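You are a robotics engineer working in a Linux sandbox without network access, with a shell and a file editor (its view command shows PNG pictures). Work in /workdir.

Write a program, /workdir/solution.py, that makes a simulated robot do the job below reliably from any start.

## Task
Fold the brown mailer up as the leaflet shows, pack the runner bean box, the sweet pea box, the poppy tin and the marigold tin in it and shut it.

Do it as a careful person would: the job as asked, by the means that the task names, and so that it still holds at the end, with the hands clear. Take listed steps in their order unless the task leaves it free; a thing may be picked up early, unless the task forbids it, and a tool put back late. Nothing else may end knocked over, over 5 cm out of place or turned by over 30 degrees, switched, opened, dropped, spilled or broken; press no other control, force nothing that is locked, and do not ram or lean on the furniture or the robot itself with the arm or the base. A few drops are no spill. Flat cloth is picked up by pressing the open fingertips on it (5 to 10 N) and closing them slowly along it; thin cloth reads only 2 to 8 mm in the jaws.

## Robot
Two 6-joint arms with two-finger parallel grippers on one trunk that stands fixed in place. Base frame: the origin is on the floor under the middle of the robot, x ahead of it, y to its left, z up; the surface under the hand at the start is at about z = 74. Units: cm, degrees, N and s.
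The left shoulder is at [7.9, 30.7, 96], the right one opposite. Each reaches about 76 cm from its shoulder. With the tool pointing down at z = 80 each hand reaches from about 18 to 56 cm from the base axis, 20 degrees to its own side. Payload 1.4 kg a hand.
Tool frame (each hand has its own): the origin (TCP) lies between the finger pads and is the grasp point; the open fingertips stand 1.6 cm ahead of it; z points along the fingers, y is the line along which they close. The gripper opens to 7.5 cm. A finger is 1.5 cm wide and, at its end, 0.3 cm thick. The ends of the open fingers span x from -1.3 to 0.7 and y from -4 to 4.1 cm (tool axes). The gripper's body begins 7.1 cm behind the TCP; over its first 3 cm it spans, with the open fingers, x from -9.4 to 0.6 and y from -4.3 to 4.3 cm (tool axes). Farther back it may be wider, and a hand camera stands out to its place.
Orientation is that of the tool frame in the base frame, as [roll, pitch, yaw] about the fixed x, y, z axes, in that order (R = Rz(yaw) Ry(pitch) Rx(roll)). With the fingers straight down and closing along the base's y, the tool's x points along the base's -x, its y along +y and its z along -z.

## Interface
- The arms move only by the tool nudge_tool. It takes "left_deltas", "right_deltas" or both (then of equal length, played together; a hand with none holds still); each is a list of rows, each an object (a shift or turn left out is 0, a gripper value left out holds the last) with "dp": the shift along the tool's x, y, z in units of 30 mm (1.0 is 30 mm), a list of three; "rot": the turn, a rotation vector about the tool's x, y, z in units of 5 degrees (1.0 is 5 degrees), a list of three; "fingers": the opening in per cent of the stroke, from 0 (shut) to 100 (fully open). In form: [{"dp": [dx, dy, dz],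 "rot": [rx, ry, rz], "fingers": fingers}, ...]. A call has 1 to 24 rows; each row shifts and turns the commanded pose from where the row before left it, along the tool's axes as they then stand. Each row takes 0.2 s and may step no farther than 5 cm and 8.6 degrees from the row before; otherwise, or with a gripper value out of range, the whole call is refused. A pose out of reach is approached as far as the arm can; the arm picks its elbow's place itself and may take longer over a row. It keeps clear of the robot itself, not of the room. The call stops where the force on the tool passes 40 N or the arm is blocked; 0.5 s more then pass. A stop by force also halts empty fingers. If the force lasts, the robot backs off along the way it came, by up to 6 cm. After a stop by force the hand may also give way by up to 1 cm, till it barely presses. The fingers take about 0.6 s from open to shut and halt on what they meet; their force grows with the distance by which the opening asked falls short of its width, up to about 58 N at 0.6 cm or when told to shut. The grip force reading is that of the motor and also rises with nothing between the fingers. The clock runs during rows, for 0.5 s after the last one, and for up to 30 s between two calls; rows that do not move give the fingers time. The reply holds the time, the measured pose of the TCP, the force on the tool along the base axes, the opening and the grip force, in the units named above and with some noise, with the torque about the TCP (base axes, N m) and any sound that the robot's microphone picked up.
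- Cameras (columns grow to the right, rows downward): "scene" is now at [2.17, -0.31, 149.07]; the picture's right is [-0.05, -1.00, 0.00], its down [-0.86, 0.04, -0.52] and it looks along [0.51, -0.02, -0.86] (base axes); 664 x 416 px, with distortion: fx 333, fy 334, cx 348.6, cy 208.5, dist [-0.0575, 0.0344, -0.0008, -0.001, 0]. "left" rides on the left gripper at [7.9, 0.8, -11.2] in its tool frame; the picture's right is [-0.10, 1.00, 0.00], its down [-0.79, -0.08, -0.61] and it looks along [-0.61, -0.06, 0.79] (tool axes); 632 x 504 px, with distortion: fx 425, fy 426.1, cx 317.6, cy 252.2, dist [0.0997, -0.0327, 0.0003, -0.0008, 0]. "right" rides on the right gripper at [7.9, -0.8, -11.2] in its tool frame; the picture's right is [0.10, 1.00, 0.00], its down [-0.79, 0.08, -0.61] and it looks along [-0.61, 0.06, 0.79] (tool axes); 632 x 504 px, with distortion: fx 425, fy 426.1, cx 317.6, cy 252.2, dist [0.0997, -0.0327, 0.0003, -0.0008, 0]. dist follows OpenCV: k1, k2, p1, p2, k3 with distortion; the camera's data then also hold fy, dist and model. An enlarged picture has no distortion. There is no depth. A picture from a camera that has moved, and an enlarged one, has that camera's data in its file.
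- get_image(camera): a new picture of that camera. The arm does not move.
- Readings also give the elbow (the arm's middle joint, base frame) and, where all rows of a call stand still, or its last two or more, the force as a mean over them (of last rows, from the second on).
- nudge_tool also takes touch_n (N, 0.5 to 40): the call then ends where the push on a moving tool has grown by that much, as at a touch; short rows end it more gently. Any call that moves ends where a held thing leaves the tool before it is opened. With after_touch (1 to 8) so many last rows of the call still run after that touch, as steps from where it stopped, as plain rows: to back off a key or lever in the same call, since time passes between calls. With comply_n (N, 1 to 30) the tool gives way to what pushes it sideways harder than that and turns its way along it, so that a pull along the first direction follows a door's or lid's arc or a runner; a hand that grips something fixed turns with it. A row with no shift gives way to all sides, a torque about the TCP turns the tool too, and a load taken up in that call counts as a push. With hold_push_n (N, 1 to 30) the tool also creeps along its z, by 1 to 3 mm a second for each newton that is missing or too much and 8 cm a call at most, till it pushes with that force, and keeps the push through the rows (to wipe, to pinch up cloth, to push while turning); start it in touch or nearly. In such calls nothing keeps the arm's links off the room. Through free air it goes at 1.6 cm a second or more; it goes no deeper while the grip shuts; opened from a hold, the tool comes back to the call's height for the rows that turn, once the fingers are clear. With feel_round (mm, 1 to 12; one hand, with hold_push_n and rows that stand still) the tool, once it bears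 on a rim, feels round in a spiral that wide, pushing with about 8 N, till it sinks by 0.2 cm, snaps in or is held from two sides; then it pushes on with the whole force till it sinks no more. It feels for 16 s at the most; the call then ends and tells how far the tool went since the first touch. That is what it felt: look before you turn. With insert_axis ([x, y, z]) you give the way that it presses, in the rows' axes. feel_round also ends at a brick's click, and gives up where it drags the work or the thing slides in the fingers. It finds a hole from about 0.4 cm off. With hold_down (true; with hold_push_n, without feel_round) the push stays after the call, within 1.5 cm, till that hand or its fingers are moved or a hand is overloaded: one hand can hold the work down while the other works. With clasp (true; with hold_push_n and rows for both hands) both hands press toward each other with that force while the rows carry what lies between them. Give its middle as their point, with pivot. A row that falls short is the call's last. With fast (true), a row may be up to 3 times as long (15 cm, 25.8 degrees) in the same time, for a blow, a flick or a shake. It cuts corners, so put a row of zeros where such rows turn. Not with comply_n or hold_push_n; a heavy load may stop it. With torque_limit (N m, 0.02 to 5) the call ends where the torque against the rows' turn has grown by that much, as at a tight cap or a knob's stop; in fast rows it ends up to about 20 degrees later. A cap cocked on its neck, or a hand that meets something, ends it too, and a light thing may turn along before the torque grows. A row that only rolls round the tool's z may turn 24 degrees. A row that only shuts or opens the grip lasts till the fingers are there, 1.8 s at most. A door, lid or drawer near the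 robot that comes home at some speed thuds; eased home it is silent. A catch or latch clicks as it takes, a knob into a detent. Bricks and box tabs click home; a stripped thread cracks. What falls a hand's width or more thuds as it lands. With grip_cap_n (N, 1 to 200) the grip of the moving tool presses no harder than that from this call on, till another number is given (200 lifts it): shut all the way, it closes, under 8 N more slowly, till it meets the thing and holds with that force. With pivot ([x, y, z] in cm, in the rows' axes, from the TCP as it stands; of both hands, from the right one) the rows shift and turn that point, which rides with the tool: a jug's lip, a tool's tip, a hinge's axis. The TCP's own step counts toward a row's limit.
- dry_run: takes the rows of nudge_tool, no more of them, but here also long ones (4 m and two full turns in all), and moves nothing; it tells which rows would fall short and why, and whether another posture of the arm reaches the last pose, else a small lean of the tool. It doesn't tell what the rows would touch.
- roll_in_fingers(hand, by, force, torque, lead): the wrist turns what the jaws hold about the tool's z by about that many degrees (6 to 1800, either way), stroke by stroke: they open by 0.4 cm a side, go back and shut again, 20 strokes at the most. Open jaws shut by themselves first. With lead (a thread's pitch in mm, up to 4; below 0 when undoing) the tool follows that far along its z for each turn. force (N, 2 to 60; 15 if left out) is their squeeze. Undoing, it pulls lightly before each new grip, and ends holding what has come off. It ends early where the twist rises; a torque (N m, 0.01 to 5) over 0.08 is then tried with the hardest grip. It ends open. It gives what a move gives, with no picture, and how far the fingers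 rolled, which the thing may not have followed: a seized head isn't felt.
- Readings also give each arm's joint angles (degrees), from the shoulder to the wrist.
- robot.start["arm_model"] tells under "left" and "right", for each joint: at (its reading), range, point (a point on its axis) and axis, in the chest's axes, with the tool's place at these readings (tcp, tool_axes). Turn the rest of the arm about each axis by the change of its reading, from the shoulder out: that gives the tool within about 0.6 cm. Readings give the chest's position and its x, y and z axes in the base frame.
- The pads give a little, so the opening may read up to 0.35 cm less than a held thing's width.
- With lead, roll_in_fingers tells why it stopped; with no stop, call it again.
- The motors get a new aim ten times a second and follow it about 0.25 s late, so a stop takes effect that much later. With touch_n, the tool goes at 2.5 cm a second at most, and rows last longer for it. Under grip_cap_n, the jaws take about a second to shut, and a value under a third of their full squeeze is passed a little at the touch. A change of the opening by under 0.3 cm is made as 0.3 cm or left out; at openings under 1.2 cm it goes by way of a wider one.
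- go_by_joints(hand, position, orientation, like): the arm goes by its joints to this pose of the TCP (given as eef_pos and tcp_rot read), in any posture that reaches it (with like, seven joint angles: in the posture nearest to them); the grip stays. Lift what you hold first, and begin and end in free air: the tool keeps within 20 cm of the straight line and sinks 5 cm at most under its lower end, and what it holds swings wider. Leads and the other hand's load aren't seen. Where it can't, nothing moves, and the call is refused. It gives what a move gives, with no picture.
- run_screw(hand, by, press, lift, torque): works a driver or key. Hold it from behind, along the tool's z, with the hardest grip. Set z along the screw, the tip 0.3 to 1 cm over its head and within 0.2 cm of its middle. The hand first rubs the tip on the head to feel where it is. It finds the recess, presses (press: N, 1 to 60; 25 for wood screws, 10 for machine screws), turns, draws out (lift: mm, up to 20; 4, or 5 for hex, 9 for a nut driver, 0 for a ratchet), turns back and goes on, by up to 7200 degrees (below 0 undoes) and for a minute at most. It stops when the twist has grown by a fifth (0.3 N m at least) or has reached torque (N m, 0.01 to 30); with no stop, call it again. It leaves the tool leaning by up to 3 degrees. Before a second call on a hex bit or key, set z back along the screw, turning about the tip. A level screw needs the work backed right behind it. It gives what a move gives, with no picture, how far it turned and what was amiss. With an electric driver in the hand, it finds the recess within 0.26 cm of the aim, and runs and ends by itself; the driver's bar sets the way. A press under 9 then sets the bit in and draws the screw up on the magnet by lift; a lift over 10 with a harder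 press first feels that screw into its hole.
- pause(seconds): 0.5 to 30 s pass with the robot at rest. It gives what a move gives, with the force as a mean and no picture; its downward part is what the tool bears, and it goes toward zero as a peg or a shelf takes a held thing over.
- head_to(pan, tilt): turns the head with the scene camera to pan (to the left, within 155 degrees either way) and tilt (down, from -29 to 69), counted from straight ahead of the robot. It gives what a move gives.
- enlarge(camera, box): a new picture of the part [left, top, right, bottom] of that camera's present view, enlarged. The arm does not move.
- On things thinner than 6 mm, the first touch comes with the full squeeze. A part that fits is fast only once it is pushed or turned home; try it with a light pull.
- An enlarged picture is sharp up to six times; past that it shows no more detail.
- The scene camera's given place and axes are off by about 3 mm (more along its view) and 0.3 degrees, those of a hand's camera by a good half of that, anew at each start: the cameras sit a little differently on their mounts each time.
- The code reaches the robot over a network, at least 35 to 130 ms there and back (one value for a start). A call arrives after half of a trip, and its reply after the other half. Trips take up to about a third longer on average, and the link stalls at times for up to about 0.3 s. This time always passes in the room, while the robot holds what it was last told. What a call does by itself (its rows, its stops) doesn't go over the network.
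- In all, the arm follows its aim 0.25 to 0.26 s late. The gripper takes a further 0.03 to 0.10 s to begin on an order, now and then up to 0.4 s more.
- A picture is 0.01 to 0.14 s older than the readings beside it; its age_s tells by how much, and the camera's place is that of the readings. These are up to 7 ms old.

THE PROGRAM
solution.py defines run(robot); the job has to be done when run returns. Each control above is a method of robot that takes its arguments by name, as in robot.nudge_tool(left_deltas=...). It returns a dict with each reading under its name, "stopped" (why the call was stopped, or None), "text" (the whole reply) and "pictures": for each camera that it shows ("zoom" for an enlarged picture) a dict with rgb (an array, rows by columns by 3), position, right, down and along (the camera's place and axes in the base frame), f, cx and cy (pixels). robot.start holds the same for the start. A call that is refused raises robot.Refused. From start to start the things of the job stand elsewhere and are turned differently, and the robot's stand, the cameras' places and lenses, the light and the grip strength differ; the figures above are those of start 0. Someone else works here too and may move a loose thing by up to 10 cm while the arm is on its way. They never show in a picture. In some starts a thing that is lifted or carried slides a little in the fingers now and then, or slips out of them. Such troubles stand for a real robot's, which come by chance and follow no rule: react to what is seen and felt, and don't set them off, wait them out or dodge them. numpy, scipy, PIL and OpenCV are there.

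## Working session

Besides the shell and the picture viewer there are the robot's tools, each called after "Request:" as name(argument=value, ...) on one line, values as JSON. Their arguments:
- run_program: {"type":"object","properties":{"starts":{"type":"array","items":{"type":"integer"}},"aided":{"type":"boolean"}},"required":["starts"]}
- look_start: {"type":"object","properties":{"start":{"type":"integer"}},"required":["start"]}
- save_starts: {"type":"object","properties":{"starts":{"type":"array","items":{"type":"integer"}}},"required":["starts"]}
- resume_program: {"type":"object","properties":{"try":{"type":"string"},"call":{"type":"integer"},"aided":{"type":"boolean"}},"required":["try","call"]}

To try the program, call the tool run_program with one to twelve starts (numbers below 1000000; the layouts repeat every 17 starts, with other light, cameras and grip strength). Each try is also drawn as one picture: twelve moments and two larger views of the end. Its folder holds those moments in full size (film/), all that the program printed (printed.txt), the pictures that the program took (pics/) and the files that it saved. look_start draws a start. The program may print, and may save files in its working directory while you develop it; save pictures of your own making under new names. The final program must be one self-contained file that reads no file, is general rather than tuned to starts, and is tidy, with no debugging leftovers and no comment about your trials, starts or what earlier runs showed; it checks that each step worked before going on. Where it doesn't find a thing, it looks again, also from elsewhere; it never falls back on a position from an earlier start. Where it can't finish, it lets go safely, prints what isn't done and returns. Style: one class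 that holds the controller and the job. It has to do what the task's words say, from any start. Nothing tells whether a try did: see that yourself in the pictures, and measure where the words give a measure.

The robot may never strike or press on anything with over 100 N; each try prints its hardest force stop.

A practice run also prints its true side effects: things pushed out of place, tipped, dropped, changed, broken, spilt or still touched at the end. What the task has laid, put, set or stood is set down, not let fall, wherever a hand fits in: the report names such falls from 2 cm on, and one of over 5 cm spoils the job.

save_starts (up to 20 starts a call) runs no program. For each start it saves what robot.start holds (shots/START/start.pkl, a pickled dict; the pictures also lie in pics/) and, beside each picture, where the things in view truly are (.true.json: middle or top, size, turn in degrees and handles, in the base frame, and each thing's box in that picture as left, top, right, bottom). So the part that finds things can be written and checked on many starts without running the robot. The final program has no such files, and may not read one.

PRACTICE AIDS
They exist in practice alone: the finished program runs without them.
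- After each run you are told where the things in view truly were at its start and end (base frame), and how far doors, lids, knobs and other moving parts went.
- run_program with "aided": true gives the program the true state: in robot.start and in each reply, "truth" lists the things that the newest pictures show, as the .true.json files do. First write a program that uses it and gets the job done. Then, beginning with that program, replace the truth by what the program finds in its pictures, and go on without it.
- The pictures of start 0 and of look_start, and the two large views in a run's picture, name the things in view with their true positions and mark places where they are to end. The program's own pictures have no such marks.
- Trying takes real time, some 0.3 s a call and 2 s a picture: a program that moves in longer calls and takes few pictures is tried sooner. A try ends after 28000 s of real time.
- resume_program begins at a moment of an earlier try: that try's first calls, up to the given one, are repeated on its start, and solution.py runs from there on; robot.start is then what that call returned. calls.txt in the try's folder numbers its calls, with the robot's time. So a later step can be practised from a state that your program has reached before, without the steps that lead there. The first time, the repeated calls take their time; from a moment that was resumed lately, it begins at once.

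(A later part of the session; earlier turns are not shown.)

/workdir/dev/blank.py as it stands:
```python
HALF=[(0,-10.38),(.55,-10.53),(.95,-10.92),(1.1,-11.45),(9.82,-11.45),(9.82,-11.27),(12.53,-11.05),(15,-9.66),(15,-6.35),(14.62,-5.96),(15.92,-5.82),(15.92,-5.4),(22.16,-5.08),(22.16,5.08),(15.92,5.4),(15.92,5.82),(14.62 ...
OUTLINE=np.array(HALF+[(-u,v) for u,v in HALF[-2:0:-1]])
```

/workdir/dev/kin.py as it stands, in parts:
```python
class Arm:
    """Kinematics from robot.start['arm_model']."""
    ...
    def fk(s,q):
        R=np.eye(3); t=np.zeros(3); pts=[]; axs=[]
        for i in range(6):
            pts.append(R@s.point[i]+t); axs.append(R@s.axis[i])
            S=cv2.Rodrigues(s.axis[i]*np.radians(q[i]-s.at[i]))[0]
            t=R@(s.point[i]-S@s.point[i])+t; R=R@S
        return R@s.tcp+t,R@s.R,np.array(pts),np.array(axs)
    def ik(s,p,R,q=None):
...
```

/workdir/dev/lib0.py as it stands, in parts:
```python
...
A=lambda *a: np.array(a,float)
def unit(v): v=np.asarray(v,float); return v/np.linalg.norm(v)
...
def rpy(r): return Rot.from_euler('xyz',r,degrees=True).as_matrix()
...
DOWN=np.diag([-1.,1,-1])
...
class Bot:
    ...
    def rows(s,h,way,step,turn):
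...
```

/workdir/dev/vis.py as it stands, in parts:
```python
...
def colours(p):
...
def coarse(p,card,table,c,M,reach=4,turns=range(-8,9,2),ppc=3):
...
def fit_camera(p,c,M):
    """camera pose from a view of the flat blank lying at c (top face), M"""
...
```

```bash
cd /workdir; cat > /tmp/b.py <<'EOF'
import sys
for f in('lib0','rect1','kin','blank','vis'): exec(open(f'/workdir/dev/{f}.py').read())
MASS=[0.6,1.45,1.0,.45,.35,1.0]
def feats(arm,q):
    p,R,pts,axs=arm.fk(q); W=p+R@A(-4.4,0,-16.6)
    com=[pts[0],(pts[1]+pts[2])/2,(pts[2]+pts[3])/2,(pts[3]+pts[4])/2,W,p+R@A(-4,0,-8.5)]
    tau=np.array([sum(MASS[k]*9.81*np.cross(com[k]-pts[j],-Z)@axs[j]/100 for k in range(j,6)) for j in range(6)])
    return pts,axs,tau
for s in(8,12,3):
  am,ch,out=pickle.load(open(f'dev/cal{s}.pkl','rb'))
  for h in('right','left'):
    arm=Arm({'arm_model':am,'chest position':ch},h); rows=[];ys=[];taus=[];dirs=[];lags=[]
    for hh,rd,cmd,prev,c0,C0,c1,C1,n,inl,sd in out:
        if hh!=h or inl<.85: continue
        q=np.array(rd[h+'_joint angles'])[[0,1,3,4,5,6]]; pts,axs,tau=feats(arm,q); tp=np.array(rd[h+'_eef_pos']); R=rpy(rd[h+'_tcp_rot']); D=C1@C0.T
        y=np.r_[c1+D@(tp-c0)-tp,Rot.from_matrix(D).as_rotvec()*15]
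        J=np.vstack([np.cross(axs,tp-pts).T,15*axs.T])*np.pi/180
        Jc=np.block([[R,np.cross(R.T,tp-c0).T*np.pi/180],[np.zeros((3,3)),15*R*np.pi/180]])
        Jb=np.block([[np.eye(3),np.cross(np.eye(3),tp-pts[0]).T*np.pi/180],[np.zeros((3,3)),15*np.eye(3)*np.pi/180]])
        d=np.sign(q-np.array(prev)[[0,1,3,4,5,6]])
        rows.append(dict(off=J,cam=Jc,base=Jb,sag=(J*tau)[:,1:],play=(J*np.tanh(tau/.05))[:,3:],dirn=J*d,scale=J*(q-q*0-A(0,40,90,30,90,0))/57,sin=np.hstack([J*np.sin(np.radians(q)),J*np.cos(np.radians(q))]))); ys.append(y); taus.append(tau); dirs.append(d)
    y=np.concatenate(ys); print(s,h,len(ys))
    for keys in(['off','cam'],['off','cam','sag'],['off','cam','sag','play'],['off','cam','sag','dirn'],['off','cam','sag','scale'],['off','cam','sag','base'],['off','cam','sag','sin'],['off','cam','sag','play','dirn','scale']):
        B=np.vstack([np.hstack([r[k] for k in keys]) for r in rows]); reg=np.concatenate([np.full(rows[0][k].shape[1],.15 if k=='cam' else .02) for k in keys])
        x=np.linalg.solve(B.T@B+np.diag(reg**2),B.T@y); e=(y-B@x).reshape(-1,6)
        print('  ',keys[2:],'rms pos %.3f rot %.2f'%(np.sqrt((e[:,:3]**2).sum(1).mean()),np.degrees(np.sqrt((e[:,3:]**2).sum(1).mean())/15)),x if len(keys)>5 or (s==8 and keys[-1]=='play') else '')
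EOF
python3 /tmp/b.py
```

```text
8 right 22
   [] rms pos 0.240 rot 0.58 
   ['sag'] rms pos 0.203 rot 0.61 
   ['sag', 'play'] rms pos 0.201 rot 0.60 [ 1.19 -1.82  0.97 -2.8   2.11  3.58 -0.1   0.06 -0.33 -0.19 -0.08 -0.06  0.07  0.18 -0.38  0.69 -0.18  0.24 -0.12 -0.03]
   ['sag', 'dirn'] rms pos 0.197 rot 0.61 
   ['sag', 'scale'] rms pos 0.188 rot 0.57 
   ['sag', 'base'] rms pos 0.088 rot 0.20 
   ['sag', 'sin'] rms pos 0.184 rot 0.56 
   ['sag', 'play', 'dirn', 'scale'] rms pos 0.171 rot 0.55 [ 0.87 -2.27  2.73 -2.88  2.12  3.55 -0.08  0.08 -0.21 -0.17  0.01 -0.05  0.07 -0.09  0.1   4.68 -0.11  0.3  -0.19  0.48 -0.08  0.07  0.1   0.11  0.07  0.08  0.66 -0.67 -0.82 -0.44  2.74  0.01]
8 left 22
   [] rms pos 0.154 rot 0.34 
   ['sag'] rms pos 0.133 rot 0.29 
   ['sag', 'play'] rms pos 0.130 rot 0.29 [-0.79  0.05 -0.63  0.17 -1.05  1.48 -0.09 -0.22  0.31 -0.21  0.01  0.05  0.01  0.09  0.26  0.94 -0.08  0.05 -0.13  0.19]
   ['sag', 'dirn'] rms pos 0.126 rot 0.28 
   ['sag', 'scale'] rms pos 0.123 rot 0.27 
   ['sag', 'base'] rms pos 0.086 rot 0.17 
   ['sag', 'sin'] rms pos 0.116 rot 0.27 
   ['sag', 'play', 'dirn', 'scale'] rms pos 0.116 rot 0.27 [-0.71  1.88 -0.96 -0.12 -1.08  1.53 -0.09 -0.23  0.2  -0.23  0.01  0.06 -0.14  0.16  0.45 -0.54 -0.08 -0.01 -0.03  0.2  -0.07  0.01 -0.01  0.02  0.01 -0.   -0.08  0.99 -0.1   0.21 -0.75  0.05]
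12 right 22
   [] rms pos 0.143 rot 0.44 
   ['sag'] rms pos 0.125 rot 0.39 
   ['sag', 'play'] rms pos 0.126 rot 0.38 
   ['sag', 'dirn'] rms pos 0.121 rot 0.38 
   ['sag', 'scale'] rms pos 0.121 rot 0.37 
   ['sag', 'base'] rms pos 0.080 rot 0.18 
   ['sag', 'sin'] rms pos 0.119 rot 0.34 
   ['sag', 'play', 'dirn', 'scale'] rms pos 0.118 rot 0.35 [ 0.65 -3.02  1.89 -1.62  0.94 -0.44 -0.12 -0.08  0.09 -0.01  0.22 -0.06  0.18 -0.1   0.2  -0.1  -0.2   0.15 -0.04 -0.41 -0.05  0.    0.   -0.01 -0.02 -0.12  0.06 -1.2  -0.25 -0.17 -0.43  0.01]
12 left 22
   [] rms pos 0.147 rot 0.27 
   ['sag'] rms pos 0.104 rot 0.22 
   ['sag', 'play'] rms pos 0.102 rot 0.22 
   ['sag', 'dirn'] rms pos 0.101 rot 0.22 
   ['sag', 'scale'] rms pos 0.100 rot 0.21 
   ['sag', 'base'] rms pos 0.072 rot 0.15 
   ['sag', 'sin'] rms pos 0.097 rot 0.21 
   ['sag', 'play', 'dirn', 'scale'] rms pos 0.093 rot 0.21 [-0.75 -1.71  1.25 -1.23 -0.7   4.87 -0.13  0.21  0.19  0.11 -0.16 -0.13  0.1   0.    0.22 -1.55 -0.09  0.09  0.14  0.19 -0.06 -0.02 -0.02  0.01 -0.01  0.02  0.26 -0.26 -0.24 -0.21 -1.05  0.04]
3 right 21
   [] rms pos 0.529 rot 0.94 
   ['sag'] rms pos 0.371 rot 0.98 
   ['sag', 'play'] rms pos 0.361 rot 0.97 
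   ['sag', 'dirn'] rms pos 0.357 rot 0.95 
   ['sag', 'scale'] rms pos 0.259 rot 0.76 
   ['sag', 'base'] rms pos 0.084 rot 0.17 
   ['sag', 'sin'] rms pos 0.234 rot 0.75 
   ['sag', 'play', 'dirn', 'scale'] rms pos 0.249 rot 0.76 [-0.14 -5.48  8.23 -6.94 -0.18  3.16 -0.11  0.05 -0.32  0.06 -0.01  0.06  0.19 -0.46  1.09 -1.78 -0.05  0.19  0.06  0.88 -0.11 -0.03  0.    0.03 -0.13  0.04  1.79 -1.05 -1.68 -0.49 -1.12  0.19]
3 left 22
   [] rms pos 0.226 rot 0.34 
   ['sag'] rms pos 0.187 rot 0.38 
   ['sag', 'play'] rms pos 0.180 rot 0.39 
   ['sag', 'dirn'] rms pos 0.156 rot 0.37 
   ['sag', 'scale'] rms pos 0.140 rot 0.38 
   ['sag', 'base'] rms pos 0.133 rot 0.27 
   ['sag', 'sin'] rms pos 0.136 rot 0.37 
   ['sag', 'play', 'dirn', 'scale'] rms pos 0.120 rot 0.37 [ 0.71  0.3  -1.16  1.38  1.43 -2.06  0.06 -0.04 -0.23 -0.05 -0.18  0.05  0.06  0.02  0.16 -1.1  -0.06  0.25  0.05 -0.85 -0.09  0.05  0.04 -0.01 -0.02 -0.12 -1.02 -1.35 -0.2  -0.1  -0.74 -0.11]
```

```bash
cd /workdir; cat > /tmp/b.py <<'EOF'
import sys,copy
for f in('lib0','rect1','kin','blank','vis'): exec(open(f'/workdir/dev/{f}.py').read())
MASS=[0.6,1.45,1.0,.45,.35,1.0]
def feats(arm,q):
    p,R,pts,axs=arm.fk(q); W=p+R@A(-4.4,0,-16.6)
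    com=[pts[0],(pts[1]+pts[2])/2,(pts[2]+pts[3])/2,(pts[3]+pts[4])/2,W,p+R@A(-4,0,-8.5)]
    tau=np.array([sum(MASS[k]*9.81*np.cross(com[k]-pts[j],-Z)@axs[j]/100 for k in range(j,6)) for j in range(6)])
    return pts,axs,tau
rv=lambda v: cv2.Rodrigues(np.radians(np.asarray(v,float)))[0]
SZ=dict(off=(6,3),cam=(6,.2),base=(6,1),sag=(6,.5),play=(6,.3),dirn=(6,.3),len=(2,.3),scale=(6,.5),tilt=(1,.3))
for s in(8,12,3):
  am,ch,out=pickle.load(open(f'dev/cal{s}.pkl','rb'))
  for h in('right','left'):
    arm=Arm({'arm_model':am,'chest position':ch},h); D=[]
    for hh,rd,cmd,prev,c0,C0,c1,C1,n,inl,sd in out:
        if hh!=h or inl<.85 or sd>.08: continue
        q=np.array(rd[h+'_joint angles'])[[0,1,3,4,5,6]]; tp=np.array(rd[h+'_eef_pos']); R=rpy(rd[h+'_tcp_rot']); q,e=arm.ik(tp,R,q); pts,axs,tau=feats(arm,q); Dm=C1@C0.T
        D.append((q,tau,np.sign(q-np.array(prev)[[0,1,3,4,5,6]]),R.T@(c0-tp),c1+Dm@(tp-c0),Dm@R))
    print(s,h,len(D))
    for keys in(['off','cam','base'],['off','cam','base','sag'],['off','cam','base','sag','len'],['off','cam','base','sag','play'],['off','cam','base','sag','dirn'],['off','cam','base','sag','scale'],['off','cam','base','sag','len','play','dirn']):
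        sig=np.concatenate([np.full(SZ[k][0],SZ[k][1]) for k in keys])
        def un(x):
            P={k:np.zeros(v[0]) for k,v in SZ.items()}; i=0
            for k in keys: P[k]=x[i:i+SZ[k][0]]; i+=SZ[k][0]
            return P
        def f(x):
            P=un(x); r=[]
            for q,tau,d,cp,p1,R1 in D:
                p,R,pts,_=arm.fk(q+P['off']+P['sag']*tau+P['play']*np.tanh(tau/.05)+P['dirn']*d+P['scale']*(q-A(0,40,90,30,90,0))/57)
                p=p+P['len'][0]*unit(pts[2]-pts[1])+P['len'][1]*unit(pts[3]-pts[2])
                B=rv(P['base'][3:]); p=pts[0]+P['base'][:3]+B@(p-pts[0]); R=B@R
                K=rv(P['cam'][3:]); p=p+R@(P['cam'][:3]+cp-K@cp); R=R@K
                r.append(np.r_[p1-p,15*cv2.Rodrigues(R1@R.T)[0].ravel()])
            return np.r_[np.concatenate(r),x/sig*.03]
        r=least_squares(f,np.zeros(len(sig)),max_nfev=6); e=r.fun[:-len(sig)].reshape(-1,6)
        print('  ',keys[3:],'rms pos %.3f rot %.2f'%(np.sqrt((e[:,:3]**2).sum(1).mean()),np.degrees(np.sqrt((e[:,3:]**2).sum(1).mean())/15)))
        if len(keys)>5: print('      ',{k:v.round(2).tolist() for k,v in un(r.x).items() if k in keys})
EOF
python3 /tmp/b.py
```

```text
8 right 18
   [] rms pos 0.086 rot 0.27
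   ['sag'] rms pos 0.066 rot 0.19
   ['sag', 'len'] rms pos 0.065 rot 0.19
   ['sag', 'play'] rms pos 0.063 rot 0.18
   ['sag', 'dirn'] rms pos 0.051 rot 0.14
   ['sag', 'scale'] rms pos 0.066 rot 0.17
   ['sag', 'len', 'play', 'dirn'] rms pos 0.045 rot 0.13
       {'off': [0.32, -0.14, -0.22, -1.8, 1.82, 2.9], 'cam': [-0.02, 0.05, -0.02, -0.24, -0.11, -0.01], 'base': [-0.78, 0.25, -0.02, 0.08, -1.0, 0.02], 'sag': [0.0, 0.06, 0.06, 0.12, 0.44, -0.0], 'play': [-0.0, -0.0, -0.0, 0.13, 0.11, -0.02], 'dirn': [-0.09, -0.03, -0.01, -0.03, 0.0, -0.03], 'len': [-0.09, 0.08]}
8 left 19
   [] rms pos 0.110 rot 0.24
   ['sag'] rms pos 0.087 rot 0.16
   ['sag', 'len'] rms pos 0.085 rot 0.16
   ['sag', 'play'] rms pos 0.085 rot 0.15
   ['sag', 'dirn'] rms pos 0.077 rot 0.14
   ['sag', 'scale'] rms pos 0.081 rot 0.15
   ['sag', 'len', 'play', 'dirn'] rms pos 0.074 rot 0.13
       {'off': [-0.28, -0.27, -0.41, 0.56, -1.22, 1.99], 'cam': [-0.09, -0.2, 0.07, -0.07, 0.03, 0.03], 'base': [0.31, 0.16, -0.55, 0.19, -0.58, 0.05], 'sag': [0.0, 0.04, 0.01, 0.23, 0.66, -0.0], 'play': [0.0, -0.0, -0.0, 0.09, -0.0, 0.06], 'dirn': [-0.08, -0.02, -0.02, -0.01, -0.03, -0.01], 'len': [-0.08, -0.11]}
12 right 21
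   [] rms pos 0.099 rot 0.24
   ['sag'] rms pos 0.080 rot 0.18
   ['sag', 'len'] rms pos 0.079 rot 0.18
   ['sag', 'play'] rms pos 0.078 rot 0.17
   ['sag', 'dirn'] rms pos 0.075 rot 0.15
   ['sag', 'scale'] rms pos 0.078 rot 0.17
   ['sag', 'len', 'play', 'dirn'] rms pos 0.071 rot 0.13
       {'off': [0.1, -0.85, 0.93, -1.48, 0.57, -0.84], 'cam': [-0.06, -0.09, 0.05, -0.01, 0.17, 0.01], 'base': [-0.2, 0.31, -0.07, -0.24, -0.31, 0.03], 'sag': [0.0, 0.05, -0.04, 0.14, 0.25, -0.02], 'play': [-0.0, -0.01, 0.01, 0.18, 0.07, -0.12], 'dirn': [-0.06, -0.04, -0.0, -0.03, -0.03, -0.08], 'len': [-0.02, -0.14]}
12 left 19
   [] rms pos 0.088 rot 0.23
   ['sag'] rms pos 0.069 rot 0.16
   ['sag', 'len'] rms pos 0.069 rot 0.16
   ['sag', 'play'] rms pos 0.065 rot 0.14
   ['sag', 'dirn'] rms pos 0.059 rot 0.14
   ['sag', 'scale'] rms pos 0.068 rot 0.14
   ['sag', 'len', 'play', 'dirn'] rms pos 0.054 rot 0.11
       {'off': [-0.4, -0.02, 0.24, -1.32, -0.97, 5.19], 'cam': [-0.16, 0.2, 0.27, 0.13, -0.08, -0.08], 'base': [-0.26, 0.3, 0.12, 0.08, -0.64, 0.05], 'sag': [0.0, 0.04, 0.04, 0.23, 0.13, -0.0], 'play': [-0.0, -0.0, 0.0, 0.14, 0.17, -0.01], 'dirn': [-0.08, -0.0, 0.01, -0.01, -0.04, -0.01], 'len': [-0.02, 0.06]}
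3 right 16
   [] rms pos 0.091 rot 0.26
   ['sag'] rms pos 0.073 rot 0.19
   ['sag', 'len'] rms pos 0.071 rot 0.19
   ['sag', 'play'] rms pos 0.071 rot 0.17
   ['sag', 'dirn'] rms pos 0.040 rot 0.12
   ['sag', 'scale'] rms pos 0.070 rot 0.17
   ['sag', 'len', 'play', 'dirn'] rms pos 0.036 rot 0.11
       {'off': [-0.38, -0.81, 0.16, -4.45, -0.82, 2.3], 'cam': [-0.02, -0.03, 0.03, -0.04, -0.09, 0.02], 'base': [-1.84, -0.18, 0.08, -0.45, -0.4, -0.03], 'sag': [0.0, 0.06, 0.01, 0.18, 0.17, 0.01], 'play': [0.0, -0.01, 0.0, 0.12, 0.13, 0.11], 'dirn': [-0.13, -0.01, -0.01, -0.02, -0.01, 0.01], 'len': [-0.05, 0.03]}
3 left 20
   [] rms pos 0.134 rot 0.31
   ['sag'] rms pos 0.113 rot 0.26
   ['sag', 'len'] rms pos 0.110 rot 0.25
   ['sag', 'play'] rms pos 0.103 rot 0.27
   ['sag', 'dirn'] rms pos 0.103 rot 0.25
   ['sag', 'scale'] rms pos 0.107 rot 0.24
   ['sag', 'len', 'play', 'dirn'] rms pos 0.093 rot 0.25
       {'off': [0.38, 1.03, 0.07, 1.2, 1.34, -1.92], 'cam': [0.05, -0.04, -0.26, -0.01, -0.03, 0.03], 'base': [0.76, -0.25, -0.22, -0.52, -1.2, -0.02], 'sag': [-0.0, 0.01, 0.06, 0.28, 0.4, -0.02], 'play': [-0.0, 0.01, 0.0, 0.21, 0.14, -0.11], 'dirn': [-0.07, 0.0, -0.01, 0.02, -0.04, -0.04], 'len': [-0.08, -0.08]}
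```

```bash
cd /workdir
cat > /tmp/c.py <<'EOF'
exec(open('/tmp/b.py').read().split('SZ=')[0])
for s in(8,12,3):
  am,ch,out=pickle.load(open(f'dev/cal{s}.pkl','rb')); st=pickle.load(open(f'shots/{s}/start.pkl','rb'))
  for h in('right','left'):
    arm=Arm({'arm_model':am,'chest position':ch},h); B=[];y=[]
    p0=np.array(st[h+'_eef_pos'])
    for hh,rd,cmd,prev,c0,C0,c1,C1,n,inl,sd in out:
        if hh!=h: continue
        q=np.array(rd[h+'_joint angles'])[[0,1,3,4,5,6]]; tp=np.array(rd[h+'_eef_pos']); R=rpy(rd[h+'_tcp_rot']); q,e=arm.ik(tp,R,q); pts,axs,tau=feats(arm,q)
        qc,e=arm.ik(*cmd,q); pp,pR,_,_=arm.fk(np.array(prev)[[0,1,3,4,5,6]])
        qb,_=arm.ik(cmd[0]+.1*(pp-cmd[0]),cmd[1]@Rot.from_rotvec(.1*Rot.from_matrix(cmd[1].T@pR).as_rotvec()).as_matrix(),qc)
        d=np.tanh((qc-qb)/.3)
        J=np.vstack([np.cross(axs,tp-pts).T,axs.T])*np.pi/180
        Jb=np.block([[np.eye(3),np.cross(np.eye(3),tp-p0).T*np.pi/180],[np.zeros((3,3)),np.eye(3)*np.pi/180]])
        B.append(np.hstack([np.linalg.solve(J,Jb),np.diag(d),np.diag(tau)[:,1:5]])); y.append(q-qc)
    B=np.vstack(B); y=np.concatenate(y); x=np.linalg.lstsq(B,y,rcond=None)[0]; e=(y-B@x).reshape(-1,6)
    print(s,h,'start rot off',Rot.from_matrix(DOWN@rpy(st[h+'_tcp_rot']).T).as_rotvec(degrees=True),'E',x[:6],'\n    fric',x[6:12],'grav',x[12:],'raw',y.reshape(-1,6).std(0),'res',e.std(0))
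EOF
python3 /tmp/c.py
```

```text
8 right start rot off [ 0.9 -0.   0.2] E [-0.08  0.03  0.02 -0.13  0.26 -0.21] 
    fric [-0.13 -0.45 -0.37 -0.35 -0.31 -0.3 ] grav [-0.05  0.05 -0.12 -0.45] raw [0.22 0.53 0.48 0.44 0.33 0.38] res [0.14 0.19 0.29 0.28 0.17 0.19]
8 left start rot off [ 0.5 -0.   0.1] E [ 0.13 -0.09 -0.11  0.1   0.41 -0.05] 
    fric [-0.1  -0.38 -0.28 -0.33 -0.26 -0.22] grav [-0.04  0.05 -0.14 -0.12] raw [0.21 0.47 0.51 0.43 0.3  0.32] res [0.18 0.29 0.46 0.31 0.13 0.22]
12 right start rot off [-0.3 -0.  -0.2] E [-0.03 -0.03 -0.02 -0.04  0.06  0.08] 
    fric [-0.16 -0.32 -0.34 -0.37 -0.36 -0.23] grav [ 0.    0.01 -0.02 -0.01] raw [0.23 0.36 0.41 0.44 0.39 0.27] res [0.18 0.19 0.19 0.2  0.19 0.16]
12 left start rot off [ 0.5 -0.1 -0. ] E [-0.03  0.01 -0.01 -0.07  0.   -0.02] 
    fric [-0.07 -0.37 -0.16 -0.05 -0.27 -0.15] grav [ 0.    0.01 -0.07  0.11] raw [0.11 0.32 0.3  0.24 0.32 0.22] res [0.09 0.17 0.26 0.23 0.19 0.17]
3 right start rot off [ 0.5  -1.3  -0.01] E [ 0.06 -0.01 -0.23 -0.14  0.08  0.  ] 
    fric [-0.13 -0.32 -0.4  -0.09 -0.29 -0.23] grav [-0.04  0.    0.49 -0.28] raw [0.22 0.47 0.51 0.55 0.27 0.28] res [0.19 0.22 0.34 0.47 0.13 0.17]
3 left start rot off [-0.   0.5 -0.1] E [-0.16  0.11 -0.2   0.29  0.33  0.03] 
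    fric [-0.18 -0.4  -0.33 -0.38 -0.3  -0.18] grav [-0.01 -0.04 -0.17 -0.54] raw [0.23 0.45 0.48 0.47 0.31 0.26] res [0.18 0.22 0.24 0.26 0.19 0.2 ]
```

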